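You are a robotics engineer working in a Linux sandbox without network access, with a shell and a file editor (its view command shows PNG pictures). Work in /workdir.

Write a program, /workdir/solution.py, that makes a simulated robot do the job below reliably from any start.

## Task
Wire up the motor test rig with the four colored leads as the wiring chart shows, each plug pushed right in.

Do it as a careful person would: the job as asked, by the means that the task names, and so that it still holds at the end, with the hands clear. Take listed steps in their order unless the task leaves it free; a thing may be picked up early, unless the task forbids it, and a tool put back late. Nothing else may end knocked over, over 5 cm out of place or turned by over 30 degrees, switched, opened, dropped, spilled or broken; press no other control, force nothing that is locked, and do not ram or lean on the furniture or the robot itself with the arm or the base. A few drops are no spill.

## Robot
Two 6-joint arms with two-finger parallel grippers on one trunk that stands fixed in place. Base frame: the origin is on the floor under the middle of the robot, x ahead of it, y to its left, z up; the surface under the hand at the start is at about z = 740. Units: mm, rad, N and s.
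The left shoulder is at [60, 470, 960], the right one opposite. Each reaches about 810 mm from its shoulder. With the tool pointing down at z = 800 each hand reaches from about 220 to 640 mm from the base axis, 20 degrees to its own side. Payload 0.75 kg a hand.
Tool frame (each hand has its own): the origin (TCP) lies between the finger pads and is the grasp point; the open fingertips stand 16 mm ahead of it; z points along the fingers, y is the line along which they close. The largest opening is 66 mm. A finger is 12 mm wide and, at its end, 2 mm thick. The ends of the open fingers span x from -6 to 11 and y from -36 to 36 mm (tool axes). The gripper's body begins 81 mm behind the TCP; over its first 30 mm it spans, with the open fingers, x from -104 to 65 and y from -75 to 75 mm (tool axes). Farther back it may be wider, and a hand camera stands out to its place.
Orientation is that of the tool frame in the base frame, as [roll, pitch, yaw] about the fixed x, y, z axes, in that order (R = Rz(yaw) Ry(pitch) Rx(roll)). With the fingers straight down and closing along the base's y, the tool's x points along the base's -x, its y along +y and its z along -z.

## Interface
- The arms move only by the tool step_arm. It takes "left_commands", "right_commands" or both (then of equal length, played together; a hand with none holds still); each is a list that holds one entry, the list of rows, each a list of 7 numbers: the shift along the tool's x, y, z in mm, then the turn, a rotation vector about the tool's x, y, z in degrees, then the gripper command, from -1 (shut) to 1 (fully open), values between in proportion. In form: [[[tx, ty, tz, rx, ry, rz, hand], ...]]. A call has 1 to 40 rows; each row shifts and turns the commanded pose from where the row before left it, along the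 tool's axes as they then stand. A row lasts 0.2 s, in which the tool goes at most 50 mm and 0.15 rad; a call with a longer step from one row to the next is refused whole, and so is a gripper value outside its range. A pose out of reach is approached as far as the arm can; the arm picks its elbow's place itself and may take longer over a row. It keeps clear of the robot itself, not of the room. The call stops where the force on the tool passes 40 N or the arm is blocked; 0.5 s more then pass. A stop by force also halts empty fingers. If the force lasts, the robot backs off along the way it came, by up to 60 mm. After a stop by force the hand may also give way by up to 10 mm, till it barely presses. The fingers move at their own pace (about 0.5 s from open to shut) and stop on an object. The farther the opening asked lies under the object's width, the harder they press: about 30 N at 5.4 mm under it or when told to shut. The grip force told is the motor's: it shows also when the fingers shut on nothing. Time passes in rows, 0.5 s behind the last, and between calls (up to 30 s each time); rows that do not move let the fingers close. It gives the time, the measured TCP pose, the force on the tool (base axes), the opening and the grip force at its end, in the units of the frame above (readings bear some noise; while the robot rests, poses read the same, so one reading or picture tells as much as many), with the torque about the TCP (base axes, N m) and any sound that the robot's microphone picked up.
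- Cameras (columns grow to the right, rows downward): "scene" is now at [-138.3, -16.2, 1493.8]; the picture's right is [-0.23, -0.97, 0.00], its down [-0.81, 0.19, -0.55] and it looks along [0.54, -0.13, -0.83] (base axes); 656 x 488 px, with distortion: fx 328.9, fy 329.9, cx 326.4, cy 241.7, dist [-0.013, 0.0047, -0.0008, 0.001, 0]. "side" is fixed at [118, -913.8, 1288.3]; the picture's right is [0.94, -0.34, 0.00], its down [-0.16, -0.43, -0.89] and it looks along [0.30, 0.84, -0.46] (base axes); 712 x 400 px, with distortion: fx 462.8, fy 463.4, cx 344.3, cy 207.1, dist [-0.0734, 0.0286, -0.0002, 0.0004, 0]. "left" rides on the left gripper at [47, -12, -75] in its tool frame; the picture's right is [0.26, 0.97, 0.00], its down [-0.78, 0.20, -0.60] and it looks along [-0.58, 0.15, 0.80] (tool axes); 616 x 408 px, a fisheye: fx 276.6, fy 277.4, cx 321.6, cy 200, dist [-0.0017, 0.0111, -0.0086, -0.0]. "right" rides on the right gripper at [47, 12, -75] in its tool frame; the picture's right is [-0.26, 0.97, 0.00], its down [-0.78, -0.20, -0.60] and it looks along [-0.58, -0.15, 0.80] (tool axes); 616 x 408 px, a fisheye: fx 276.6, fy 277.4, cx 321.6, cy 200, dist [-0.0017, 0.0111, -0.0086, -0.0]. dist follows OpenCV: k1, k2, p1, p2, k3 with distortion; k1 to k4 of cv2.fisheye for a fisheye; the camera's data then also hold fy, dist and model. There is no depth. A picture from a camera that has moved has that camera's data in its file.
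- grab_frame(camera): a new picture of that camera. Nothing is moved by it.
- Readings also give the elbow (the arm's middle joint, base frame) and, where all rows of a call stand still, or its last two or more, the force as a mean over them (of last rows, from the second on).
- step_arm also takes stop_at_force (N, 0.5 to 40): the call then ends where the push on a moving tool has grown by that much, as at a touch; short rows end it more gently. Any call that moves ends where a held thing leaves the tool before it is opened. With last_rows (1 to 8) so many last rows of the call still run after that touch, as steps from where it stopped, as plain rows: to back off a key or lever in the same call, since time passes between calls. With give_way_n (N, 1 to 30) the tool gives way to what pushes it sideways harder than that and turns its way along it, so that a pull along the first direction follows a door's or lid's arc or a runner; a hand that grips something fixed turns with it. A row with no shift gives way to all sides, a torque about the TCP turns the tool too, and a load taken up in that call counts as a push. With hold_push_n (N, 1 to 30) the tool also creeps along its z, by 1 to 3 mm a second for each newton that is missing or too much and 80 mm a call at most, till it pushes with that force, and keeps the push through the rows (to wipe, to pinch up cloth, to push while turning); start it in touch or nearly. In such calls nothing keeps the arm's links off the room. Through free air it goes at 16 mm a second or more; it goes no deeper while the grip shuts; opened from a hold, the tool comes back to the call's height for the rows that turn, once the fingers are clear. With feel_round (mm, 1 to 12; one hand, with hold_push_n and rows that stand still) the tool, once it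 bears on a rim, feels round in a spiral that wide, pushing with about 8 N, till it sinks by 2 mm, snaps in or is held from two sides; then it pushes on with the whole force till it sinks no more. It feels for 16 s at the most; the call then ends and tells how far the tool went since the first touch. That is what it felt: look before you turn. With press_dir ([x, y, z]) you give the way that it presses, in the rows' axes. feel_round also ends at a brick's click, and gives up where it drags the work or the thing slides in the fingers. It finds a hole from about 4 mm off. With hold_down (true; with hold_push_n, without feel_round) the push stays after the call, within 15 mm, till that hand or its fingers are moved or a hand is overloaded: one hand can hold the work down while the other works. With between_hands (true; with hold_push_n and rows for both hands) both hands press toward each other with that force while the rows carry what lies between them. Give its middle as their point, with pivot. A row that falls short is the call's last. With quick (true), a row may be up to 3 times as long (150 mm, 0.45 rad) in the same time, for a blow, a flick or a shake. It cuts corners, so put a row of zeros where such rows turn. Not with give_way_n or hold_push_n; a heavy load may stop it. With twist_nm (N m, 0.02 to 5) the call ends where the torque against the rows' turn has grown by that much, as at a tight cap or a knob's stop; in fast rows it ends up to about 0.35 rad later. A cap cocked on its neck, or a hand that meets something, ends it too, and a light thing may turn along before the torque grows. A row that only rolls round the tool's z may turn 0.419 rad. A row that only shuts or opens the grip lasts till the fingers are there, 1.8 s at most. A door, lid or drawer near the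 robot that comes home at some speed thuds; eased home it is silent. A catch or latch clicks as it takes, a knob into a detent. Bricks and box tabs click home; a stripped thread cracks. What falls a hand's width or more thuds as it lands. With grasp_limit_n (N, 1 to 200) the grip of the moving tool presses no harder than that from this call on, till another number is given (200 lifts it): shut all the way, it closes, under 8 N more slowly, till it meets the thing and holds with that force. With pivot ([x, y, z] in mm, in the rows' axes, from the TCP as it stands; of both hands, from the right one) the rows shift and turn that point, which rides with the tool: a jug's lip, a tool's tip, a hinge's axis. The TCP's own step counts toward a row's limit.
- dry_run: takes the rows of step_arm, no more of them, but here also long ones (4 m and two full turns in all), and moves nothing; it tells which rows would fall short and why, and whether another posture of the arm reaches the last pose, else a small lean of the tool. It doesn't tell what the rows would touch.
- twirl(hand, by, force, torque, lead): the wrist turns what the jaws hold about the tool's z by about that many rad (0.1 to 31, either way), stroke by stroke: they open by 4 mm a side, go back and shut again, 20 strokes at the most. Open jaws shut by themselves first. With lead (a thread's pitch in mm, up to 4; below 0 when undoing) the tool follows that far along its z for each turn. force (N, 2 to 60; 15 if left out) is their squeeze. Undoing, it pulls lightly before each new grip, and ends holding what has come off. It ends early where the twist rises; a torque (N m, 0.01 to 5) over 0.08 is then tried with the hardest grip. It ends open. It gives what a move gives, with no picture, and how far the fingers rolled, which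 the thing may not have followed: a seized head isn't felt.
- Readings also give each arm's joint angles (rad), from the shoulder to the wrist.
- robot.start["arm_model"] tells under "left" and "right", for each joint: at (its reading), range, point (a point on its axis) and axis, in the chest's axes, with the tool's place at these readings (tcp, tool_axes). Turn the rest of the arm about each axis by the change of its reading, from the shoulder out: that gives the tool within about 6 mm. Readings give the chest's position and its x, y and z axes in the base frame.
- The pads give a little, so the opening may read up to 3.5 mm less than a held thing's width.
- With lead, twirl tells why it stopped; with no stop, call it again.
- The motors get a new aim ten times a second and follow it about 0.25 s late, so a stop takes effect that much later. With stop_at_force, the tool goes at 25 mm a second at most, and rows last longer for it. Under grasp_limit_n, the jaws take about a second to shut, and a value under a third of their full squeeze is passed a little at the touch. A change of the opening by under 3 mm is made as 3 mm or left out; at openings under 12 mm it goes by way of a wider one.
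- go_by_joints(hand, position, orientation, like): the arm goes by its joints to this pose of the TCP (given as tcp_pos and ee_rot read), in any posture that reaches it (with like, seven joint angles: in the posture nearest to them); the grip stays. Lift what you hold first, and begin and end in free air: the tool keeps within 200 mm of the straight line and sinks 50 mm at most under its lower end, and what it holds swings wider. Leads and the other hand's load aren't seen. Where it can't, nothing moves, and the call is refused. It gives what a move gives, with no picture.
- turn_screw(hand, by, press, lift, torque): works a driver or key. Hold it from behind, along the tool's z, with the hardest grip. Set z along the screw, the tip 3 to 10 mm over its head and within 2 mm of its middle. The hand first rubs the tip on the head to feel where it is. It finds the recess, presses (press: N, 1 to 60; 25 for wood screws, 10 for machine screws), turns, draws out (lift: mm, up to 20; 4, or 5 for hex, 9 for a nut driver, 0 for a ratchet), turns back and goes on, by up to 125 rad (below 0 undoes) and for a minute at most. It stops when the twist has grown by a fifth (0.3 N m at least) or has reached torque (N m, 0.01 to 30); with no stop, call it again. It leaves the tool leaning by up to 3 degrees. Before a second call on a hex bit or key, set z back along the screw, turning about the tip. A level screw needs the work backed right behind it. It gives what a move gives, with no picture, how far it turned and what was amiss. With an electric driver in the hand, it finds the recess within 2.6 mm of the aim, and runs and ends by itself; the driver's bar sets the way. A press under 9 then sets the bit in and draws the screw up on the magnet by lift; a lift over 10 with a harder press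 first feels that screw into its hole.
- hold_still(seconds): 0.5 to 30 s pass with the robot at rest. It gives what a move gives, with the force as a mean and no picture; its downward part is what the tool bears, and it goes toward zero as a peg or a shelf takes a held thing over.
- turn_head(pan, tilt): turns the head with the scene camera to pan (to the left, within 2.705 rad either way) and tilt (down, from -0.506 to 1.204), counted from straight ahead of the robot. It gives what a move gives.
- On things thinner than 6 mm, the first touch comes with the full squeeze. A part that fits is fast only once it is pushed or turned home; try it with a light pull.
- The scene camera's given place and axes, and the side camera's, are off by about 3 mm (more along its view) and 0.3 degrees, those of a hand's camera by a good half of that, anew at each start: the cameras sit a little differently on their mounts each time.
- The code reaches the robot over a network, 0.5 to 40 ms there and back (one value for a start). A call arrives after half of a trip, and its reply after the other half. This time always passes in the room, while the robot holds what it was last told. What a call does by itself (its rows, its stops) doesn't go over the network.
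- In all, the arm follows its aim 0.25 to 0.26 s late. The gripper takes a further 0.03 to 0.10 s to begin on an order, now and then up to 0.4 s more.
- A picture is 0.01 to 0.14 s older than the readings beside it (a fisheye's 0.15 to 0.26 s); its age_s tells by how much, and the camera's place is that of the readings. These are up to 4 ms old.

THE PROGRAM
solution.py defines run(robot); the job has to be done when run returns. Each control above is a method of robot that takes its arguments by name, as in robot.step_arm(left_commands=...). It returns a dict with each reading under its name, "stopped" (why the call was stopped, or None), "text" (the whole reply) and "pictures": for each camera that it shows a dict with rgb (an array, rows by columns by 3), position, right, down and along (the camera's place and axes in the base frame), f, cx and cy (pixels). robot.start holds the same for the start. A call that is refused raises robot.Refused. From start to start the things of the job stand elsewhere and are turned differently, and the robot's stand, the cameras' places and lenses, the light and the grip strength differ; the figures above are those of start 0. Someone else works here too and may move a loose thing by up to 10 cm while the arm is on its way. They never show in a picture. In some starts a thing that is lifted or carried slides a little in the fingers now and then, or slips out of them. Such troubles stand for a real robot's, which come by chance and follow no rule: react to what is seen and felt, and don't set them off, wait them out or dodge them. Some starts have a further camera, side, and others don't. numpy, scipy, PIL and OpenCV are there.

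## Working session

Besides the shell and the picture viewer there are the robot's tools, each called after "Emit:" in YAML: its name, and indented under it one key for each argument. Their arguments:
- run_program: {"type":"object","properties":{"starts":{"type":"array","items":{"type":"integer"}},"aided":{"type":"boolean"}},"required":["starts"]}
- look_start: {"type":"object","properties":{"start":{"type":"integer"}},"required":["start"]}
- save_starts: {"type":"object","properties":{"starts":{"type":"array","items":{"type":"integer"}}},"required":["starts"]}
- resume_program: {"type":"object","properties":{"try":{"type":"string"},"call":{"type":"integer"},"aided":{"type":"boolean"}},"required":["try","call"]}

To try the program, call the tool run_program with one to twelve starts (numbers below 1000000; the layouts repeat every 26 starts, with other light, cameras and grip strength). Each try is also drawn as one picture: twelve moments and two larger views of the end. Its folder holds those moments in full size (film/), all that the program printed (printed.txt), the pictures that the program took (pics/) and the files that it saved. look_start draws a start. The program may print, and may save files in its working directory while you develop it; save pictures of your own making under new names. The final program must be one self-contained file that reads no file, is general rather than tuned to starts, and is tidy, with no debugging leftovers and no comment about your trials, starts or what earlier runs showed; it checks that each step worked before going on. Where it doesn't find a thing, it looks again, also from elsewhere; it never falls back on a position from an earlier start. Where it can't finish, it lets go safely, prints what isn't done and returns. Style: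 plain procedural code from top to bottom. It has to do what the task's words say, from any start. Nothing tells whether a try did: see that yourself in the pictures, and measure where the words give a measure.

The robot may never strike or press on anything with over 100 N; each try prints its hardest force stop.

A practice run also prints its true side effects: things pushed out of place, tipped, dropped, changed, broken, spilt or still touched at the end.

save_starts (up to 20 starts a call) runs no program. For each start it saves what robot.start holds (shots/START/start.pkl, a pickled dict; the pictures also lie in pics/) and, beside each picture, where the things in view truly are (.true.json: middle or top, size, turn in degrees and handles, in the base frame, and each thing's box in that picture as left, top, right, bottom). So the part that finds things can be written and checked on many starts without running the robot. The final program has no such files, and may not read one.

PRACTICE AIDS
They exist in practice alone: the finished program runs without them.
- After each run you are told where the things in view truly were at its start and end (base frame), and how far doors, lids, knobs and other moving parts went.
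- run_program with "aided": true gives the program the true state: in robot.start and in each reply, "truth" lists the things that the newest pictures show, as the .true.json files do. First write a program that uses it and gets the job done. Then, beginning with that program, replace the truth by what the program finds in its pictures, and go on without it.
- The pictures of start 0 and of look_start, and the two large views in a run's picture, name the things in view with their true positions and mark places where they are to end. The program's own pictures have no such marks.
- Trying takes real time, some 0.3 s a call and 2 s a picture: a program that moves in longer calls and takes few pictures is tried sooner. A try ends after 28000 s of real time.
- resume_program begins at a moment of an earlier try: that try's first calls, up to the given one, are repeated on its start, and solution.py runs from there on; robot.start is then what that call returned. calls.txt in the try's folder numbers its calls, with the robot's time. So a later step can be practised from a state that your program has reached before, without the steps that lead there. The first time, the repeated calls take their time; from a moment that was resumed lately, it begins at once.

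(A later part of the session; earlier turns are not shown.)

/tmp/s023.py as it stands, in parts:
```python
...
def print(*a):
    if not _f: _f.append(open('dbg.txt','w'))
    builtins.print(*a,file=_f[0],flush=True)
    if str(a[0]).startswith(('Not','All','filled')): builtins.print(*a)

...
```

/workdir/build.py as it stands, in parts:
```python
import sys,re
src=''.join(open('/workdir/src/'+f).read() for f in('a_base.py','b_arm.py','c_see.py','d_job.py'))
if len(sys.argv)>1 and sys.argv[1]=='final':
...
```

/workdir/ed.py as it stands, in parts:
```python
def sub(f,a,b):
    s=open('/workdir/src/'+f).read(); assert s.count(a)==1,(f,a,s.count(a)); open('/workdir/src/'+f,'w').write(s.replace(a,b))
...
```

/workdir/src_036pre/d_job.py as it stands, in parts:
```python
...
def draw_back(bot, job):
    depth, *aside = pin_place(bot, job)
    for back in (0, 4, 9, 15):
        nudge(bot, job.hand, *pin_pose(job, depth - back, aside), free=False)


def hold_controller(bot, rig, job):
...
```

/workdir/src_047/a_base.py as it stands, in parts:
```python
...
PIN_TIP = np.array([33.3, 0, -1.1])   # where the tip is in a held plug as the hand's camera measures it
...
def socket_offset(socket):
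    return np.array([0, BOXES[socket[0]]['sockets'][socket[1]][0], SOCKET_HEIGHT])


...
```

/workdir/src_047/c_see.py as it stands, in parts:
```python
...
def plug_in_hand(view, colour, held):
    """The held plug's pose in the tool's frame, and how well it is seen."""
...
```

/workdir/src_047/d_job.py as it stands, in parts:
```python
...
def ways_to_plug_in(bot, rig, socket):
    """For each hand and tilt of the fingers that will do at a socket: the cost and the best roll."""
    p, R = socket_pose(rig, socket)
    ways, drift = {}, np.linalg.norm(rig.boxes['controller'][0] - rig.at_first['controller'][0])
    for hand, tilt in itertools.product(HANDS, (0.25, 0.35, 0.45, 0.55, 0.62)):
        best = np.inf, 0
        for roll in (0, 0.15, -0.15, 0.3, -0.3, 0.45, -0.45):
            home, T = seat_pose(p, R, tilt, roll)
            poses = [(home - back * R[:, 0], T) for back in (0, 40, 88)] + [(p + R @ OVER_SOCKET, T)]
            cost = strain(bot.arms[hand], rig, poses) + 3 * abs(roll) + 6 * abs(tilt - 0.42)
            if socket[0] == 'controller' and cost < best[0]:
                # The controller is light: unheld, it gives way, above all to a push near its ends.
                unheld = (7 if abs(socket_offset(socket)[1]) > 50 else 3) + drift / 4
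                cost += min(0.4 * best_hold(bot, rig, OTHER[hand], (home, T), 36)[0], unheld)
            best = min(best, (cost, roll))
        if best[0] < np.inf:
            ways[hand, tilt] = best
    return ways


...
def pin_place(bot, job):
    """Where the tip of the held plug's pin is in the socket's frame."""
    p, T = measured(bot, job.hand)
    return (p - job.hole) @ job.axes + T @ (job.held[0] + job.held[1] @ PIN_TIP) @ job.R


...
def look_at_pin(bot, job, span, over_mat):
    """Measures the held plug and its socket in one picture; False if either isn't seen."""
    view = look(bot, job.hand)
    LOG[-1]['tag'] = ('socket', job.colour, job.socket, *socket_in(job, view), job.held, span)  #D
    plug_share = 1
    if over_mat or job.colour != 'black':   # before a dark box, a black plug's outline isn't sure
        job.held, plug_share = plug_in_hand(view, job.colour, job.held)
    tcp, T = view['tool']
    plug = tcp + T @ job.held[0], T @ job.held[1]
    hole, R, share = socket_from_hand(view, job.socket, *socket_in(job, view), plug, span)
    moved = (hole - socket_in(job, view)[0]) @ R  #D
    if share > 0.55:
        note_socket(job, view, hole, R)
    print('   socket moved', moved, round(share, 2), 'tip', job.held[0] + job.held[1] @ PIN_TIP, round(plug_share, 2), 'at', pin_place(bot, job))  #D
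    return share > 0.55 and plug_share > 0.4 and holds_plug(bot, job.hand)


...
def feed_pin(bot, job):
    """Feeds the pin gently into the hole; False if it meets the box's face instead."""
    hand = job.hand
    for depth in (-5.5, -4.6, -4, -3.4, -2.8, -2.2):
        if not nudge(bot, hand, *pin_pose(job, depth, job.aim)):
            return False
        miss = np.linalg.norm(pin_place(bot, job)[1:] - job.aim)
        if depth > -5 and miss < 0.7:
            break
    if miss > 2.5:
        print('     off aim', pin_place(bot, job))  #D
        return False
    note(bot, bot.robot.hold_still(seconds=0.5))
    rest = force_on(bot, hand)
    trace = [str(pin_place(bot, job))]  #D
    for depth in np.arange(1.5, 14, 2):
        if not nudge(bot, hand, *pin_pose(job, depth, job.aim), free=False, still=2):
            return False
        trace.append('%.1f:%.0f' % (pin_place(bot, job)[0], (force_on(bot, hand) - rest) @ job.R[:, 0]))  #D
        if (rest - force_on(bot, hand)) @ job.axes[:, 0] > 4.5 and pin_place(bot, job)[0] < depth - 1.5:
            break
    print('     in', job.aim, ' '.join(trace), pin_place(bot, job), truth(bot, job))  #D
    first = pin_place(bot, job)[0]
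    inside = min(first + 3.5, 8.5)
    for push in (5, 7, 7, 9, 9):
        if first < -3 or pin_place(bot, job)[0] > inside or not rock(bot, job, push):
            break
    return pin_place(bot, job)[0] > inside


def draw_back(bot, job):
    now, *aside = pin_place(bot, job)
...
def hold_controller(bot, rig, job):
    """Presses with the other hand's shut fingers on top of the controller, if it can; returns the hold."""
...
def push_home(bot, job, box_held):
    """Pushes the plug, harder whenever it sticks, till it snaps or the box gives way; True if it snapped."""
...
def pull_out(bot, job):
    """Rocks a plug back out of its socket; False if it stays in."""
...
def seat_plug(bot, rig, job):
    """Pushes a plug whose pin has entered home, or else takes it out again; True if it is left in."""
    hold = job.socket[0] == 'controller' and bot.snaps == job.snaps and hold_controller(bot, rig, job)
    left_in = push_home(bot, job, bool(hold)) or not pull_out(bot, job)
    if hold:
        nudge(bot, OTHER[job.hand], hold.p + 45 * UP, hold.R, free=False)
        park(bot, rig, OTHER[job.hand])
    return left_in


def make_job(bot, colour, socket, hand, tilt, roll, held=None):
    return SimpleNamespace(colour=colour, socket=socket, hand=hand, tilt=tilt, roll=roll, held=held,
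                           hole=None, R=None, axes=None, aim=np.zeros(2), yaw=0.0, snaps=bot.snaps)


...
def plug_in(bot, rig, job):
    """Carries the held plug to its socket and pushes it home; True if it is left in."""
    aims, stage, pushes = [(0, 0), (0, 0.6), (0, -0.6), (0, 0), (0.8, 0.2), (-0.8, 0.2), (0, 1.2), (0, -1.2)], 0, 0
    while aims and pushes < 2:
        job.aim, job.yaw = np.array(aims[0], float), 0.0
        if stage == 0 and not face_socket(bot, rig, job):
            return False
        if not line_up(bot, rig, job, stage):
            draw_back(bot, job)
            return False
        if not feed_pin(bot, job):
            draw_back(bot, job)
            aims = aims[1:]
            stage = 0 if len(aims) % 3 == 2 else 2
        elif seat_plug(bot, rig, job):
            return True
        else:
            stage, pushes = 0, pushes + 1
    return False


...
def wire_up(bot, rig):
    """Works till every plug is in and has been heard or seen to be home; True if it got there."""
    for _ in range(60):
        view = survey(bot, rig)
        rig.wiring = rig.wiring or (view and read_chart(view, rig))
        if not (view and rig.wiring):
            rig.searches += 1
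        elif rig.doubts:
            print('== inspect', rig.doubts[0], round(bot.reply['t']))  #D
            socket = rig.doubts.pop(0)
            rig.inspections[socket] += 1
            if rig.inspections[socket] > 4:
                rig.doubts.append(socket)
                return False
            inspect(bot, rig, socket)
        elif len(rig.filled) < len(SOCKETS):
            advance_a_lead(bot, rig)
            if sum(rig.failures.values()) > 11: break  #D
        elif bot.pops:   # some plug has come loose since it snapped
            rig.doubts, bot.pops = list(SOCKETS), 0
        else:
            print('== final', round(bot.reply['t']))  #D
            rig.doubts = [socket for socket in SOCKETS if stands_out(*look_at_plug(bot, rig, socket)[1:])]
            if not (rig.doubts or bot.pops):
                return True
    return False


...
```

```bash
cd /workdir && cat > hd.py <<'E'
import glob,re,sys
import numpy as np
out=[]
for f in sorted(sum([glob.glob('runs/%s_start*/dbg.txt'%r) for r in sys.argv[1:]],[])):
    L=open(f).read().split('\n')
    for i,l in enumerate(L):
        if l.startswith('     in '):
            aim=np.array(re.search(r'in \[(.*?)\]',l).group(1).split(),float)
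            P=[np.array(re.findall(r'\[(.*?)\]',l.split(' T')[0])[-1].split(),float)]
            j=i+1; pushes=[]
            while L[j].startswith('     push') or L[j].startswith('   !'):
                if L[j].startswith('     push'):
                    pushes.append((int(L[j].split()[1]),np.array(re.search(r'\[(.*?)\]',L[j]).group(1).split(),float)))
                j+=1
            inside=min(P[0][0]+3.5,8.5); n=0
            for k,(F,p) in enumerate(pushes[:5]):
                if P[-1][0]>inside: break
                P.append(p)
            entered=P[-1][0]>inside
            k=i+1; snap=False
            while k<len(L) and not L[k].startswith(('     in ','RESULT')):
                snap|='snap' in L[k]; k+=1
            out.append((np.linalg.norm(P[-1][1:]-aim),entered,snap,f[5:-8],i,P[0],P[-1]))
print(len(out))
for o in sorted(out,key=lambda o:-o[0])[:25]: print(round(o[0],1),*o[1:])
E
python hd.py 040 041 042 047; sed -n 1,250p src/c_see.py
```

```text
410
8.3 True False 047_start131 218 [ 0.8 -0.9 -2.3] [ 5.2  7.1 -4.3]
7.6 False False 042_start64 303 [-2.8  0.7 -3.1] [-2.1  6.9 -3.2]
7.3 False False 042_start55 151 [-0.9  0.3 -3.9] [ 0.2 -6.5 -3.3]
7.3 True False 047_start64 160 [ 3.4 -0.6 -1.8] [12.2 -4.4  5.8]
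5.0 True True 040_start35 220 [-1.5 -2.3 -1.2] [ 5.6 -0.7  5. ]
4.0 True True 041_start37 198 [ 0.2 -1.2 -0.1] [ 5.4 -0.5  4. ]
4.0 True True 047_start56 105 [ 2.3 -1.5  0.4] [10.   1.8  3.6]
3.8 True True 047_start159 216 [ 1.2 -0.5 -0.6] [8.3 0.4 3.8]
3.8 True True 047_start138 236 [ 0.3 -2.4 -2.9] [ 3.9  0.9 -4.3]
3.7 True False 047_start131 189 [ 1.2  1.2 -0.1] [8.2 0.6 3.7]
3.6 True False 040_start30 158 [-2.9  2.1 -1.8] [ 5.1 -1.3  3.4]
3.6 True True 040_start38 17 [-1.1 -0.8 -1.2] [7.4 0.7 3.5]
3.5 True True 040_start30 188 [ 2.6  0.4 -0.6] [ 8.5 -0.   3.5]
3.3 True True 047_start106 155 [-0.2  1.5 -0.4] [9.6 0.2 3.3]
3.2 True True 040_start41 152 [ 3.1 -1.2 -0.3] [ 9.2 -0.3  3.2]
3.2 True True 042_start64 17 [ 1.4 -0.8 -0.4] [ 8.2 -0.2  3.2]
3.2 True True 041_start39 279 [1.6 1.3 0.1] [7.9 0.6 3.1]
3.1 True True 042_start60 260 [ 1.9 -0.7 -0.2] [ 8.9 -0.5  3.1]
3.1 False False 042_start59 67 [-3.3 -1.3 -2.8] [-3.3 -1.3 -2.8]
3.1 True True 042_start62 71 [ 0.7 -0.7  0.3] [ 5.4 -0.6  3. ]
2.9 True True 040_start33 131 [ 2.1  1.6 -0.6] [8.8 0.1 2.9]
2.9 True True 041_start30 140 [-0.8 -0.1 -2.1] [3.  0.1 2.9]
2.9 True True 040_start49 238 [ 0.5  1.2 -0.3] [ 5.4 -0.   2.9]
2.8 True False 047_start131 166 [ 3.5  1.1 -0.2] [7.7 0.5 2.8]
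2.7 True True 042_start61 17 [ 3.7  0.3 -0.9] [ 9.9 -0.5  2.7]

# ---------------------------------------------------------------- pictures

def look(bot, camera):
    """A picture taken at rest, with the camera's pose and the part that no finger hides."""
    note(bot, bot.robot.hold_still(seconds=0.5))
    picture = bot.robot.grab_frame(camera=camera)['pictures'][camera]
    LOG.append(dict(camera=camera, picture=picture, reply={k: v for k, v in bot.reply.items() if k not in ('pictures', 'text')}, tag=TAG[0], mount=bot.arms[camera].camera if camera in HANDS else None))  #D
    return make_view(bot, camera, picture)


def make_view(bot, camera, picture):
    u, _, v = np.linalg.svd(np.array([picture['right'], picture['down'], picture['along']]).T)
    view = dict(picture, R=u @ v, p=np.array(picture['position'], float),
                image=picture['rgb'].astype(np.float32))
    view['clear'] = np.pad(np.ones(np.array(view['image'].shape[:2]) - 6, np.float32), 3)
    if camera in HANDS:
        rows, columns = np.indices(view['clear'].shape)
        view['clear'][np.hypot(columns - view['cx'], rows - view['cy']) > 295] = 0
        view['tool'] = p, R = measured(bot, camera)
        mount = bot.arms[camera].camera
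        if mount:
            view['p'], view['R'] = p + R @ mount[0], R @ mount[1]
        for side in (1, -1):
            hide(view, p + finger_points(bot.reply[camera + '_opening'], side) @ R.T)
    # The mat tells the colour of the light, which is taken out of the picture.
    _, colours, seen = top_view(view, range(280, 500, 4), range(-350, 350, 4), TABLE)
    mat = colours[seen & is_green(colours)]
    if len(mat) > 100:
        view['image'] *= MAT / np.median(mat / mat[:, 1:2], 0)
    view['gain'] = MAT / np.median(mat / mat[:, 1:2], 0) if len(mat) > 100 else np.ones(3); view['nmat'] = len(mat)  #D
    return view


def is_green(colours):
    """Which of the colours may be the mat's, in warm or cold light."""
    r, g, b = np.moveaxis(np.log(colours + 1), -1, 0)
    return (g - 0.43 * r - 0.57 * b > 0.07) & (np.abs(r - b) < 0.7) & (colours[..., 1] > 50)


def hide(view, points):
    """Leaves out of the picture what a thing with these corners hides."""
    cv2.fillConvexPoly(view['clear'], cv2.convexHull(np.round(project(view, points)).astype(np.int32)), 0)


def project(view, points):
    x, y, z = np.moveaxis((points - view['p']) @ view['R'], -1, 0)
    k = view['dist']
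    if view['model'] == 'fisheye':
        r = np.hypot(x, y) + 1e-9
        angle = np.arctan2(r, z)
        t = np.minimum(angle * angle, 2)
        scale = angle * (1 + t * (k[0] + t * (k[1] + t * (k[2] + t * k[3])))) / r
        u, v = x * scale, y * scale
    else:
        a, b = x / z, y / z
        r = a * a + b * b
        scale = 1 + r * (k[0] + r * (k[1] + r * k[4]))
        u = a * scale + 2 * k[2] * a * b + k[3] * (r + 2 * a * a)
        v = b * scale + k[2] * (r + 2 * b * b) + 2 * k[3] * a * b
    return np.stack([view['f'] * u + view['cx'], view['fy'] * v + view['cy']], -1)


def sample(image, pixels, mode=cv2.INTER_LINEAR):
    pixels = pixels.astype(np.float32)
    return cv2.remap(image, pixels[..., 0], pixels[..., 1], mode, borderMode=cv2.BORDER_REPLICATE)


# An outline is an array with a row for each point on it: the point, the edge's direction,
# the outward direction and the tint of the inside.

def line(a, b, outward, tint, step=4.0):
    a, b = np.array(a, float), np.array(b, float)
    n = int(np.linalg.norm(b - a) / step) + 1
    return np.hstack([np.linspace(a, b, n), np.tile(np.r_[unit(b - a), outward, tint], (n, 1))])


def ring(middle, radius, tint, n):
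    angle = np.arange(n) * 2 * np.pi / n
    outward = np.stack([0 * angle, np.cos(angle), np.sin(angle)], 1)
    return np.hstack([middle + radius * outward, np.cross([1, 0, 0], outward), outward,
                      np.tile(tint, (n, 1))])


def outline_pixels(view, outline, p, R):
    points = outline[:, :3] @ R.T + p
    pixels = project(view, points)
    along = unit(project(view, points + outline[:, 3:6] @ R.T) - pixels)
    normal = np.stack([-along[:, 1], along[:, 0]], 1)
    outward = project(view, points + outline[:, 6:9] @ R.T) - pixels
    return pixels, normal * np.sign(np.sum(normal * outward, 1))[:, None]


def best_shift(view, outline, p, R, shifts, blur, soft, masked=True):
    """The shift with which the outline meets the picture's edges best: score and new place."""
    if blur not in view:
        image = cv2.GaussianBlur(view['image'], (0, 0), blur)
        view[blur] = [cv2.Sobel(image, -1, dx, 1 - dx, scale=blur / 8) for dx in (1, 0)]
    normal = outline_pixels(view, outline, p, R)[1]
    pixels = project(view, (outline[:, :3] @ R.T + p)[:, None] + shifts)
    a, b = (np.einsum('ijk,ik->ij', sample(slope, pixels), outline[:, 9:]) for slope in view[blur])
    match = -(a * normal[:, :1] + b * normal[:, 1:]) / np.sqrt(a * a + b * b + soft ** 2)
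    scores = np.mean(match * sample(view['clear'], pixels) if masked else match, 0)
    return scores.max(), p + shifts[np.argmax(scores)]


def edge_offsets(view, outline, pixels, normal, reach):
    """For each point of the outline, the way to the nearest strong edge and a weight for it."""
    way = np.arange(-reach - 3, reach + 3.01, 0.25)
    strip = sample(view['image'], pixels[:, None] + way[:, None] * normal[:, None], cv2.INTER_CUBIC)
    profile = np.einsum('ijk,ik->ij', strip, outline[:, 9:])
    fall, way = -4 * gaussian_filter1d(profile, 3, axis=1, order=1)[:, 12:-12], way[12:-12]
    rows, last = np.arange(len(fall)), len(way) - 1
    k = np.argmax(fall * np.exp(-0.5 * (way / reach) ** 2), 1)
    for _ in range(4):
        k = np.clip(k, 1, last - 1)
        k = k + np.argmax([fall[rows, k + d] for d in (-1, 0, 1)], 0) - 1
    found = (k > 0) & (k < last)
    k = np.clip(k, 1, last - 1)
    a, b, c = (fall[rows, k + d] for d in (-1, 0, 1))
    peak = np.clip(0.5 * (a - c) / np.minimum(a - 2 * b + c, -1e-6), -1, 1)
    return way[k] + 0.25 * peak, found * ramp(b, 1, 3)


def fit_outline(view, outline, place, sigma, reaches, masked=True):
    """Moves an outline onto the picture's edges.

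    place(x) gives the pose for the free values x, which are expected within sigma of zero.
    Returns the pose and the share of the visible outline that lies on an edge.
    """
    sigma = np.array(sigma, float)
    x = np.zeros(len(sigma))

    def miss(x):
        p, R = place(x)
        return np.sum((project(view, outline[:, :3] @ R.T + p) - goal) * normal, 1)

    for reach in reaches:
        pixels, normal = outline_pixels(view, outline, *place(x))
        offsets, weight = edge_offsets(view, outline, pixels, normal, reach)
        seen = sample(view['clear'], pixels[None])[0] if masked else np.ones(len(pixels))
        goal = pixels + offsets[:, None] * normal
        for _ in range(4):
            r = miss(x)
            slopes = np.stack([(miss(x + d) - r) * 1e3 for d in np.diag(sigma * 1e-3)], 1)
            w = seen * weight / (1 + (4 * r / reach) ** 2) ** 2
            x -= sigma * np.linalg.solve(slopes.T @ (slopes * w[:, None]) + np.eye(len(x)),
                                         slopes.T @ (w * r) + x / sigma)
    view.setdefault('dbg', []).append(dict(u=pixels, w0=seen * weight, r=miss(x)))  #D
    return (*place(x), np.sum(seen * weight * (np.abs(miss(x)) < 1)) / max(seen.sum(), len(seen) / 3))


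def camera_mount(bot, hand, picture):
    """The pose of a hand's camera in the tool's frame, measured on the open fingers."""
    view = make_view(bot, hand, picture)
    tcp, T = view['tool']
    pad = np.array([0, bot.reply[hand + '_opening'] / 2, 0])
    outline = np.vstack([line((a + pad) * side, (b + pad) * side, outward * side, -BRIGHT, 1.2)
                         for a, b, outward in FINGER_EDGES for side in ([1, 1, 1], [1, -1, 1])])
    fits = []
    for depth in (-4, 0, 4):
        shifts = grid(range(-6, 7), range(-6, 7), [depth]) @ view['R'].T
        start = best_shift(view, outline, tcp, T, shifts, 2.0, 6, masked=False)[1]
        fits.append(fit_outline(view, outline, lambda x: (start + T @ x, T), [3, 3, 3], [5, 3, 2, 1.5], masked=False))
    p, _, share = max(fits, key=lambda fit: fit[2])
    print('mount', hand, (view['p'] - p) @ T, round(share, 2))  #D
    return (view['p'] - (p if share > 0.6 else tcp)) @ T, T.T @ view['R']


# ---------------------------------------------------------------- boxes and sockets

def box_outline(name, with_lid=False):
    box = BOXES[name]
    half, foot, top = box['half'] - 6, box['foot'], box['top']
    parts = [ring((0, y, SOCKET_HEIGHT), radius, tint, 24) for y, radius, tint in box['sockets'].values()]
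    parts += [line((0, -half, foot), (0, half, foot), -UP, -np.array([0, 0.6, 0.4])),
              line((0, -half, top), (0, half, top), UP, -BRIGHT)]
    if name == 'supply':   # its display
        parts += [line((0, -10, 76.1), (0, 51, 76.1), -UP, -BRIGHT),
                  line((0, -10, 101.5), (0, 51, 101.5), UP, -BRIGHT),
                  line((0, 54.1, 80), (0, 54.1, 98), (0, 1, 0), -BRIGHT),
                  line((0, -13.7, 80), (0, -13.7, 98), (0, -1, 0), -BRIGHT)]
    if with_lid:
        tint = np.array([0.5, 0, -0.5] if name == 'motor' else [0.4, -0.1, 0.5])
        parts += [line((6, side * box['half'], top), (BOX_DEPTH - 6, side * box['half'], top),
                       (0, side, 0), tint) for side in (1, -1)]
    return np.vstack(parts)


def box_from_above(view, name, known=None):
    """Finds a box in the head camera's picture, near its known pose or on the whole table."""
    outline = box_outline(name, with_lid=True)
    if known:
        middle, headings = known[0], [heading_of(known[1])]
        shifts = grid(range(-12, 13, 3), range(-12, 13, 3), [0])
    else:
        middle, headings = np.array([520, 0, TABLE]), np.radians(range(-50, 51, 10))
        shifts = grid(range(-180, 181, 4), range(-480, 481, 4), [0])
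    found = [(*best_shift(view, outline[::3], middle, rot_z(a), shifts, 1.2, 4), a) for a in headings]
    _, p, heading = max(found, key=lambda f: f[0])
    return fit_outline(view, outline, lambda x: (p + [x[0], x[1], 0], rot_z(heading + x[2])),
                       [10, 10, 0.2], [4, 3, 2, 1.5, 1.5])


def box_from_hand(view, name, p, R, filled):
    """Finds a box's face in a hand camera's picture, near the given pose."""
    outline, middle = box_outline(name), SOCKET_HEIGHT * UP
    for socket in filled:
        if socket[0] == name:   # its plug hides the lower part of the disc
            outline = outline[np.linalg.norm(outline[:, :3] - socket_offset(socket) + 9 * UP, axis=1) > 11]
    shifts = grid(range(-24, 25, 6), range(-24, 25, 3), range(-24, 25, 3)) @ R.T

    def place(start, x):
        Q = rot(x[3:]) @ start[1]
        return start[0] + (start[1] - Q) @ middle + x[:3], Q

    turned = [place((p, R), np.r_[0, 0, 0, R @ turn]) for turn in grid((-0.07, 0, 0.07), [0], (-0.07, 0, 0.07))]
    starts = [(*best_shift(view, outline[::2], *pose, shifts, 2.0, 2), pose[1]) for pose in turned]
    fits = [fit_outline(view, outline, lambda x: place(start[1:], x), [15, 15, 15, 0.06, 0.06, 0.06],
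                        [8, 6, 4, 3, 2, 1.5, 1.5]) for start in sorted(starts, key=lambda start: -start[0])[:4]]
    view['dbg'] = [view['dbg'][np.argmax([fit[2] for fit in fits]) - 4]]  #D
    return max(fits, key=lambda fit: fit[2])


def socket_from_hand(view, socket, p, R, plug, span):
    """Finds a socket beyond a plug, within span of p; the box's edges tell its distance."""
    hide_plug(view, *plug)
    _, radius, tint = BOXES[socket[0]]['sockets'][socket[1]]
    disc = np.vstack([ring(np.zeros(3), radius, 2 * tint, 48), ring(np.zeros(3), 2.2, -BRIGHT, 20)])
    across = np.arange(-span, span + 0.1, 0.5)
    p = best_shift(view, disc, p, R, grid([0], across, across) @ R.T, 1.0, 4, masked=False)[1]
    top = BOXES[socket[0]]['top'] - SOCKET_HEIGHT
    face = box_outline(socket[0]) - np.r_[socket_offset(socket), np.zeros(9)]
    face = np.vstack([disc, face[np.linalg.norm(face[:, :3], axis=1) > 12],
                      line((0, -12, top), (0, 12, top), UP, -BRIGHT, 1)])
    sight = np.outer(np.arange(-1.5 * span, 1.5 * span + 0.1), unit(p - view['p']))
    p = best_shift(view, face, p, R, sight, 1.5, 3)[1]
    p, R, _ = fit_outline(view, face, lambda x: (p + x[:3], rot(x[3:]) @ R),
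                          [4, 4, 4, 0.015, 0.015, 0.015], [5, 4, 3, 2, 1.5, 1.5])
    return fit_outline(view, disc, lambda x: (p + R[:, 1:] @ x, R), [1, 1], [3, 2, 1.5, 1.5])


# ---------------------------------------------------------------- plugs

def top_view(view, xs, ys, height):
    """The picture laid on a level plane: the places, their colours and which of them are seen."""
    places = np.stack(np.meshgrid(xs, ys, [height], indexing='ij'), -1)[:, :, 0]
    pixels = project(view, places)
    colours = sample(view['image'], pixels, cv2.INTER_CUBIC).clip(0, 255)
    return places, colours, sample(view['clear'], pixels) > 0.5
```

```bash
cd /workdir && sed -n 250,480p src/c_see.py
```

```text
    return places, colours, sample(view['clear'], pixels) > 0.5


def colour_maps(colours, seen, step):
    """How much each place looks like each colour of lead, and like the green mat."""
    green = seen & is_green(colours)
    mat = np.median(colours[green], 0) if green.sum() > 50 else 165 * MAT
    r, g, b = np.moveaxis(np.log((colours + 10) / (mat + 10)), -1, 0).astype(np.float32)
    maps = {'red': ramp(r - np.maximum(g, b), 0.3, 1.0) * ramp(g - b, 0.5, 0.25),
            'yellow': ramp(g - b, 0.15, 0.65) * ramp(r - b, 0.3, 0.7),
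            'blue': ramp(b - np.maximum(r, g), 0.15, 0.6) * ramp(b - r, 0.35, 0.8)}
    light = np.maximum(np.maximum(r, g), b)
    maps = {name: m * ramp(light, -1.2, -0.7) for name, m in maps.items()}
    disc = cv2.getStructuringElement(cv2.MORPH_ELLIPSE, (int(22 / step) | 1,) * 2)
    dip = cv2.morphologyEx(light, cv2.MORPH_BLACKHAT, disc)
    coloured = np.max(list(maps.values()), 0)
    maps['black'] = ramp(dip, 0.2, 0.7) * ramp(light, -0.3, -0.6) * ramp(coloured, 0.6, 0.2)
    paling = 0.075 + 0.05 * ramp(light, 0, 0.25)   # bright light bleaches the mat
    maps['mat'] = (r - b < 0.28) & (b - g < 0.14) & (np.abs(g - 0.43 * r - 0.57 * b) < paling) & (light > -0.7)
    return {name: (m * seen).astype(np.float32) for name, m in maps.items()}


def cable_maps(colours, seen, step):
    """Like colour_maps, but for things as thin as a cable: they are told from what surrounds them."""
    colours = np.where(seen[..., None], colours, np.median(colours[seen], 0) if seen.any() else 0)
    around = cv2.medianBlur(colours.astype(np.uint8), int(36 / step) | 1)
    change = (colours - around) / (around + 10.0)
    shades = np.array(list(SHADE.values()))
    alike = unit(cv2.GaussianBlur(change, (0, 0), 1.5)) @ unit(shades).T
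    strength = ramp(change @ shades.T / np.sum(shades ** 2, 1), 0.35, 0.75) * ramp(alike, 0.7, 0.85)
    strength *= alike == alike.max(-1, keepdims=True)
    return dict(zip(SHADE, np.moveaxis(strength, -1, 0).astype(np.float32)))


def shape_kernel(shape, heading, step):
    x, y = np.meshgrid(*[np.arange(-int(44 / step), int(44 / step) + 1) * step] * 2, indexing='ij')
    along = x * np.cos(heading) + y * np.sin(heading)
    aside = np.abs(y * np.cos(heading) - x * np.sin(heading))
    kernel = 0
    for weight, back, front, near, far in shape:
        patch = (ramp(np.minimum(along - back, front - along), -step / 2, step / 2)
                 * ramp(np.minimum(aside - near, far - aside), -step / 2, step / 2))
        kernel = kernel + weight * patch / patch.sum()
    return kernel.astype(np.float32)


def best_spots(places, likeness, shape, count, penalty):
    """The best places for a shape in a colour map: score, place and heading."""
    step, headings = places[1, 0, 0] - places[0, 0, 0], np.radians(range(-180, 180, 10))
    scores = np.array([cv2.filter2D(likeness, -1, shape_kernel(shape, a, step), borderType=cv2.BORDER_CONSTANT)
                       for a in headings])
    best, spots = scores.max(0) - penalty, []
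    for _ in range(count):
        i, j = np.unravel_index(np.argmax(best), best.shape)
        heading = headings[np.argmax(scores[:, i, j])]
        spots.append(SimpleNamespace(score=best[i, j], p=places[i, j], heading=heading, cell=(i, j)))
        local = (places - places[i, j]) @ rot_z(heading)
        best[(np.abs(local[..., 0] + 8) < 38) & (np.abs(local[..., 1]) < 10)] = -9
    return spots


def spots_near(view, colour, shape, expected, span, count):
    """The best places for a shape around the expected one, with the line of sight and the cable behind and ahead."""
    near, steps = expected.p, np.arange(-span - 55, span + 55, 1.0)
    places, colours, seen = top_view(view, near[0] + steps, near[1] + steps, near[2])
    likeness = colour_maps(colours, seen, 1.0)[colour]
    spots = best_spots(places, likeness, shape, count, 0.3 * np.linalg.norm(places - near, axis=-1) / span)
    for spot in spots:
        spot.sight = (spot.p - view['p']) / (spot.p - view['p'])[2]
        angles = spot.heading + np.linspace(-0.35, 0.35, 29)
        fan = np.multiply.outer(range(37, 54, 4), np.stack([np.sin(angles), np.cos(angles)], 1))
        spot.tails = [sample(likeness, spot.cell[::-1] + side * fan).max(1).mean() for side in (-1, 1)]
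    return spots


def cable_on_table(view, colour, expected, span):
    """Finds the stretch of cable of this colour that best suits the expected one; None if there is none."""
    spots = spots_near(view, colour, CABLE_SHAPE, expected, span, 2)
    for spot in spots:
        spot.heading = expected.heading + wrap(2 * (spot.heading - expected.heading)) / 2
    print('   cable', colour, ['%s %.0f s%.2f' % (f.p, np.degrees(f.heading), f.score) for f in spots])  #D
    return next((spot for spot in spots if spot.score > 0.3 and abs(spot.heading - expected.heading) < 0.8), None)


def plug_outline(eye, colour, held=False):
    """A plug's outline without its pin, in its own frame, as seen from an eye above it."""
    tint, axes, rounding = TINT[colour], np.eye(3), 1.4
    core = np.array([PLUG_FRONT, 5.3, 5.3]) - rounding

    def edge(axis, signs, start, end):
        corner = core * signs
        out = unit(np.cross(axes[axis], eye - corner))
        out *= np.sign(out @ signs)
        middle = corner + rounding * out
        return line(middle + start * axes[axis], middle + end * axes[axis], out, tint, 0.9)

    near = 1 if eye[1] > 0 else -1
    low = -1 if abs(eye[1]) > PLUG_HALF else 1
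    parts = [edge(0, (0, -near, 1), 1, 12.5), edge(0, (0, near, 1 if held else low), 1, 12.5),
             edge(1, (1, 0, -1 if eye[0] > PLUG_FRONT else 1), -3.3, 3.3)]
    if eye[0] < -PLUG_FRONT:
        parts += [edge(2, (-1, -near, 0), -1, 3), edge(0, (0, near, low), -13, -10)]
    if held:
        parts += [parts[2], edge(1, (-1, 0, -1), 2.5 * near, 3.9 * near)] * 2
    aside, ahead = unit(np.cross(axes[0], eye)), axes[0]
    for out in (aside, -aside):
        parts.append(line(-20 * ahead + 3.3 * out, -25 * ahead + 2.6 * out, out, tint, 1))
    outline = np.vstack(parts)
    if held and colour != 'black':   # its rear lies in the hand's shadow
        outline[outline[:, 0] < -12, 9:] -= BRIGHT
    return outline


def plug_on_table(view, colour, expected, span):
    """Finds the loose plug of this colour that best suits the expected one; None if there is none."""
    found = []
    for spot in spots_near(view, colour, PLUG_SHAPE, expected, span, 2):
        sight, ways = spot.sight, zip((spot.heading, spot.heading + np.pi), spot.tails)
        for (heading, tail), (roll, pitch) in itertools.product(ways, LEANS):
            if spot.score < 0.45 or tail < max(spot.tails) - 0.45:
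                continue
            Q = rot_y(pitch) @ rot([roll, 0, 0])
            outline = plug_outline((view['p'] - spot.p) @ rot_z(heading) @ Q, colour)

            def place(x):
                return spot.p + [x[0], x[1], 0] + x[2] * sight, rot_z(heading + x[3]) @ rot([x[4], x[5], 0]) @ Q

            sigma = [5, 5, span / 5, 0.2, 0.05, 0.03] if pitch == 0 else [5, 5, span / 5, 0.2, 0.15, 0.1]
            p, R, share = fit_outline(view, outline, place, sigma, [6, 4, 3, 2, 2, 1.5])
            unlike = (0.2 * np.linalg.norm(spot.p - expected.p) - 5 * np.cos(heading - expected.heading)) / span
            merit = spot.score + share + 0.7 * tail - unlike - 0.12 * (pitch > 0) - 0.2 * pitch
            if share > 0.4:
                found.append(SimpleNamespace(p=p, heading=heading_of(R), sight=sight, merit=merit, share=share))
                found[-1].roll, found[-1].pitch = roll, -R[2, 0]  #D
    found = sorted(found, key=lambda f: -f.merit)[:3]  #D
    print('   table', colour, ['%s %.0f m%.2f s%.2f r%.1f p%.2f' % (f.p, np.degrees(f.heading), f.merit, f.share, f.roll, f.pitch) for f in found])  #D
    return max(found, key=lambda plug: plug.merit, default=None)


def hide_plug(view, p, R, margin=0.0):
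    for xs, half in (((-PLUG_FRONT - margin, PLUG_FRONT + margin), PLUG_HALF), ((PLUG_FRONT, PLUG_FRONT + PIN - 1), 1.9)):
        hide(view, p + grid(xs, *[(-half - margin, half + margin)] * 2) @ R.T)


def cables_in_the_way(looks, colours, tilt):
    """How much cable of each colour two views of a plug show where the fingers will close."""
    along, aside, height = grid(range(-16, 5), np.arange(-16, 16, 0.5), range(-2, 40, 3)).T
    space = np.stack([along * (1 + height / 60) - np.tan(tilt) * height, aside, height], 1)
    cables = dict.fromkeys(colours, True)
    for view, plug in looks:
        R = rot_z(plug.heading)
        maps = colour_maps(view['image'], cv2.erode(view['clear'], np.ones((7, 7))) > 0, 0.5)
        maps['black'] *= view['image'].max(-1) < 0.23 * np.median(view['image'][..., 1][maps['mat'] > 0])
        hide_plug(view, plug.p, R, 1.2)
        hide(view, plug.p + grid((-34, -15), (-5.5, 5.5), (-5.5, 5.5)) @ R.T)
        pixels = project(view, plug.p + space @ R.T)
        for colour in colours:
            cable = (maps[colour] * view['clear'] > 0.8).astype(np.uint8)
            cable = cv2.morphologyEx(cable, cv2.MORPH_OPEN, np.ones((4, 4)))
            cables[colour] &= sample(cable, pixels.reshape(-1, 14, 2)).ravel() > 0
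    return {colour: len(np.unique(pixels[cable] // 3, axis=0)) for colour, cable in cables.items()}


def plug_in_hand(view, colour, held):
    """The held plug's pose in the tool's frame, and how well it is seen."""
    tcp, T = view['tool']
    last, found = tcp + T @ held[0], []
    for pitch in np.radians(range(-20, 13, 4)):
        R = T @ held[1] @ rot_y(pitch)
        outline = plug_outline((view['p'] - last) @ R, colour, held=True)
        shifts = grid(np.arange(-7, 7.1, 0.5), np.arange(-2, 2.1, 0.5), [0]) @ R.T
        score, p = best_shift(view, outline, last, R, shifts, 1.0, 2, masked=False)
        found.append((score - 0.1 * abs(pitch), p, R, outline))
    _, p, R, outline = max(found, key=lambda f: f[0])
    p, R, share = fit_outline(view, outline, lambda x: (p + R @ x[:3], R @ rot(x[3:])),
                              [2, 2, 1, 0.02, 0.08, 0.015], [6, 4, 3, 2, 2], masked=False)
    return ((p - tcp) @ T, T.T @ R), share


def gap_at_socket(view, colour, p, R):
    """How far a plug stands out of the socket at p, and how well it is seen."""
    seat = p - PLUG_FRONT * R[:, 0]
    found = []
    for roll in np.radians(range(-30, 31, 15)):
        Q = R @ rot([roll, 0, 0])
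        outline = plug_outline((view['p'] - seat) @ Q, colour)
        if colour == 'black':   # its disc is darker still
            outline[outline[:, 0] > 10, 9:] *= -1
        shifts = grid(np.arange(-18, 3, 0.5), [-1, 0, 1], [0]) @ R.T
        found.append((*best_shift(view, outline, seat, Q, shifts, 1.2, 2), Q, outline))
    _, start, Q, outline = max(found, key=lambda f: f[0])
    middle, _, share = fit_outline(view, outline, lambda x: (start + R[:, :2] @ x[:2], Q @ rot([x[2], 0, x[3]])),
                                   [3, 1, 0.1, 0.03], [3, 2, 1.5])
    return (seat - middle) @ R[:, 0], share


# ---------------------------------------------------------------- the chart

def read_chart(view, rig):
    """The two sockets of each colour of lead, or None if the picture doesn't show them."""
    image = view['image']
    behind = project(view, rig.boxes['controller'][0] + [BOX_DEPTH, 0, 130])
    r, g, b = np.moveaxis(np.log(image + 10), -1, 0)
    orange = ((r - b > 0.7) & (r - g > 0.25) & (g - b > 0.15)).astype(np.uint8)
    orange[int(behind[1]):] = 0
    orange = cv2.morphologyEx(cv2.morphologyEx(orange, cv2.MORPH_CLOSE, np.ones((3, 3))),
                              cv2.MORPH_OPEN, np.ones((5, 5)))
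    blocks = [s for s in cv2.connectedComponentsWithStats(orange)[2][1:] if s[2] > 12 and s[3] > 10]
    ink = 1 - (image + 1) / (cv2.morphologyEx(image, cv2.MORPH_CLOSE, np.ones((1, 7))) + 1)
    for left, top, wide, high, _ in sorted(blocks, key=lambda s: abs(s[0] - behind[0])):
        # The wires drop from a row of terminals, the last of which is in the motor's orange block.
        ends = [left, top] + grid(np.arange(0.5, 0.85, 0.02), np.arange(1, 1.25, 0.06), [0])[:, :2] * [wide, high]
        spans = grid(np.arange(3, 4.1, 0.03), np.arange(-0.8, 0.81, 0.08), [0])[:, :2] * wide
        rows = ends[:, None, None] + spans[:, None] * (TERMINALS[:, None] - 1)
        inks = np.mean([sample(ink, rows.reshape(len(ends), -1, 2) + [0, down * high])
                        for down in np.linspace(0, 0.2, 5)], 0).reshape(-1, len(SOCKETS), 3)
        inks = inks[np.argmax(np.log(inks.max(-1) + 0.02).sum(1))]
        alike = unit(inks) @ unit(np.repeat(list(INK.values()), 2, 0)).T
        wires, plugs = linear_sum_assignment(alike, maximize=True)
        print('   chart', plugs // 2, inks.max(-1) * 100, alike[wires, plugs].min() * 100)  #D
        view.setdefault('inks', inks)  #D
        wiring = {colour: [SOCKETS[k] for k in wires[plugs // 2 == n]] for n, colour in enumerate(INK)}
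        distinct = inks.max(-1).min() > 0.2 and alike[wires, plugs].min() > 0.9
        if distinct and all(a[0] != b[0] for a, b in wiring.values()):
            return wiring
    return None
```

```bash
cd /workdir && cat uh.py; python uh.py 040 041 042 047 2>&1 | tail -50
```

```text
import re,sys,glob,numpy as np
for f in sorted(sum([glob.glob(f'runs/{r}_start*/dbg.txt') for r in sys.argv[1:]],[])):
    for b in re.split(r'\n(?===)',open(f).read()):
        pl=re.findall(r'plan (\w+) \[(.*?)\] (\S+) tilt (\S+) \w+ \(\'controller\', \'(.*?)\'\) (\S+) (\S+)\n',b)
        if not pl or '  push' not in b or '   hold' in b: continue
        P=re.findall(r'push (\S+) .* y(-?\d+) p(-?\d+) box\[(.*?)\](-?\d+)',b)
        if not P: continue
        B=np.array([p[3].split() for p in P],float)
        print(f[5:16],b.split()[2],pl[-1][0],pl[-1][4],pl[-1][3],pl[-1][5],pl[-1][6],re.findall(r'RESULT (.*)',b)[-1],'tries',len(re.findall(r'\n     in ',b)),'slide %.0f turn %d'%(np.linalg.norm(B[-1]-B[0]),int(P[-1][4])-int(P[0][4])),'p',re.findall(r'\n     in .* p(-?\d+) ',b),'max',max(int(p[0]) for p in P))
040_start26 625 right OUT A 0.45 0 3.5 in OUT A tries 1 slide 3 turn 1 p ['3'] max 13
040_start26 838 right IN- 0.45 0 4.8 in IN- tries 1 slide 1 turn 0 p ['3'] max 13
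040_start27 6 left IN+ 0.55 0 3.5 in + tries 1 slide 1 turn 1 p ['2'] max 13
040_start27 613 right OUT A 0.45 0 4.0 in OUT A tries 1 slide 3 turn 2 p ['0'] max 11
040_start32 659 right OUT A 0.45 0 3.5 in OUT A tries 1 slide 6 turn 3 p ['0'] max 13
040_start33 515 right OUT A 0.45 0 3.6 in OUT A tries 1 slide 4 turn 2 p ['0'] max 11
040_start38 696 right OUT A 0.45 0 3.5 in OUT A tries 1 slide 1 turn 1 p ['3'] max 13
040_start38 1166 right IN- 0.45 0 3.6 in IN- tries 1 slide 3 turn -1 p ['-2'] max 15
040_start41 738 right OUT A 0.55 0 4.1 in OUT A tries 1 slide 0 turn 0 p ['2'] max 11
040_start45 636 left IN- 0.45 0 3.5 in IN- tries 1 slide 3 turn -2 p ['3'] max 13
040_start45 915 left OUT A 0.45 0 3.5 in OUT A tries 1 slide 7 turn 1 p ['1'] max 15
040_start47 535 right OUT A 0.45 0 3.6 in OUT A tries 1 slide 1 turn 1 p ['0'] max 11
040_start49 635 left IN- 0.45 0 3.5 in IN- tries 1 slide 7 turn -3 p ['0'] max 13
041_start27 602 right IN- 0.45 0 3.5 not in True tries 2 slide 24 turn -4 p ['3', '2'] max 13
041_start27 799 right IN- 0.45 0 3.5 in IN- tries 2 slide 18 turn -4 p ['3', '4'] max 13
041_start27 1100 right OUT A 0.45 0 4.2 in OUT A tries 1 slide 9 turn 4 p ['1'] max 11
041_start30 552 right OUT A 0.45 0 4.0 in OUT A tries 2 slide 11 turn 7 p ['9', '7'] max 13
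041_start30 957 right IN- 0.45 0 3.6 in IN- tries 2 slide 15 turn -3 p ['1', '1'] max 15
041_start44 786 left IN- 0.45 0 3.5 in IN- tries 1 slide 3 turn -1 p ['3'] max 11
041_start50 531 left IN- 0.35 0 4.3 in IN- tries 1 slide 6 turn -3 p ['1'] max 13
041_start51 549 left IN- 0.35 0 5.3 in IN- tries 1 slide 11 turn -5 p ['1'] max 13
042_start52 776 right IN- 0.45 0 4.8 in IN- tries 1 slide 1 turn 0 p ['4'] max 13
042_start53 1080 right OUT A 0.45 0 8.0 in OUT A tries 1 slide 5 turn 2 p ['1'] max 9
042_start58 570 right OUT A 0.45 0 4.6 in OUT A tries 1 slide 7 turn 3 p ['-6'] max 13
042_start59 504 right OUT A 0.45 0 3.8 in OUT A tries 1 slide 2 turn 1 p ['0'] max 13
042_start62 755 left IN- 0.45 0 3.7 in IN- tries 1 slide 0 turn 0 p ['3'] max 11
042_start64 787 right OUT A 0.45 0 3.6 in OUT A tries 1 slide 1 turn 1 p ['2'] max 11
047_start11 518 right IN+ 0.45 0 8.2 in IN+ tries 1 slide 2 turn -1 p ['5'] max 11
047_start11 772 right OUT A 0.45 0 4.3 in OUT A tries 1 slide 2 turn 1 p ['1'] max 11
047_start11 1038 right IN- 0.45 0 4.6 in IN- tries 1 slide 3 turn -1 p ['0'] max 13
047_start12 634 left OUT A 0.45 0 4.1 not in True tries 2 slide 23 turn 6 p ['-1', '-1'] max 13
047_start13 593 right IN- 0.45 0 3.9 not in True tries 2 slide 22 turn -7 p ['4', '5'] max 13
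047_start13 1502 right OUT A 0.45 0 10.7 in OUT A tries 1 slide 8 turn 5 p ['2'] max 15
047_start56 609 right OUT A 0.45 0 5.3 in OUT A tries 1 slide 5 turn 3 p ['-1'] max 11
047_start64 994 right OUT A 0.45 0 6.7 in OUT A tries 1 slide 5 turn 3 p ['3'] max 11
047_start64 1135 right IN- 0.45 0 8.7 in IN- tries 1 slide 0 turn 0 p ['3'] max 17
```

```bash
cd /workdir && python - <<'E'
from ed import *
sub('d_job.py',"""        job.held, plug_share = plug_in_hand(view, job.colour, job.held)
""","""        held, plug_share = plug_in_hand(view, job.colour, job.held)
        # An unsure fit that puts the pin close under the fingers is likelier wrong than right.
        if plug_share < 0.65 and (held[0] + held[1] @ PIN_TIP)[0] > -22:
            print('   askew', held[0] + held[1] @ PIN_TIP, round(plug_share, 2))  #D
            return False
        job.held = held
""")
sub('d_job.py',"""    return pin_place(bot, job)[0] > inside


def draw_back""","""    depth, *aside = pin_place(bot, job)
    return depth > inside and np.linalg.norm(aside) < 6


def draw_back""")
sub('d_job.py',"""    hold = job.socket[0] == 'controller' and bot.snaps == job.snaps and hold_controller(bot, rig, job)
    left_in = push_home(bot, job, bool(hold)) or not pull_out(bot, job)
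""","""    hold = job.socket[0] == 'controller' and bot.snaps == job.snaps and hold_controller(bot, rig, job)
    left_in = push_home(bot, job, bool(hold)) or not pull_out(bot, job)
    job.pushes_left -= 2 if job.socket[0] == 'controller' and not hold else 1   # unheld, it would only slide on
""")
sub('d_job.py',"""hole=None, R=None, axes=None, aim=np.zeros(2), yaw=0.0, snaps=bot.snaps)""","""hole=None, R=None, axes=None, aim=np.zeros(2), yaw=0.0, snaps=bot.snaps, pushes_left=2)""")
sub('d_job.py',"""    aims, stage, pushes = [(0, 0), (0, 0.6), (0, -0.6), (0, 0), (0.8, 0.2), (-0.8, 0.2), (0, 1.2), (0, -1.2)], 0, 0
    while aims and pushes < 2:""","""    aims, stage = [(0, 0), (0, 0.6), (0, -0.6), (0, 0), (0.8, 0.2), (-0.8, 0.2), (0, 1.2), (0, -1.2)], 0
    while aims and job.pushes_left > 0:""")
sub('d_job.py',"""            stage, pushes = 0, pushes + 1
""","""            stage = 0
""")
sub('d_job.py',"(7 if abs(socket_offset(socket)[1]) > 50 else 3) + drift / 4","(7.5 if abs(socket_offset(socket)[1]) > 50 else 4) + drift / 4")
sub('d_job.py',"for _ in range(60):","for _ in range(80):")
sub('d_job.py',"if sum(rig.failures.values()) > 11: break  #D","if sum(rig.failures.values()) > 20: break  #D")
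E
python build.py && python -c "import solution" && cp -r src src_048
```

```text
(no output)
```

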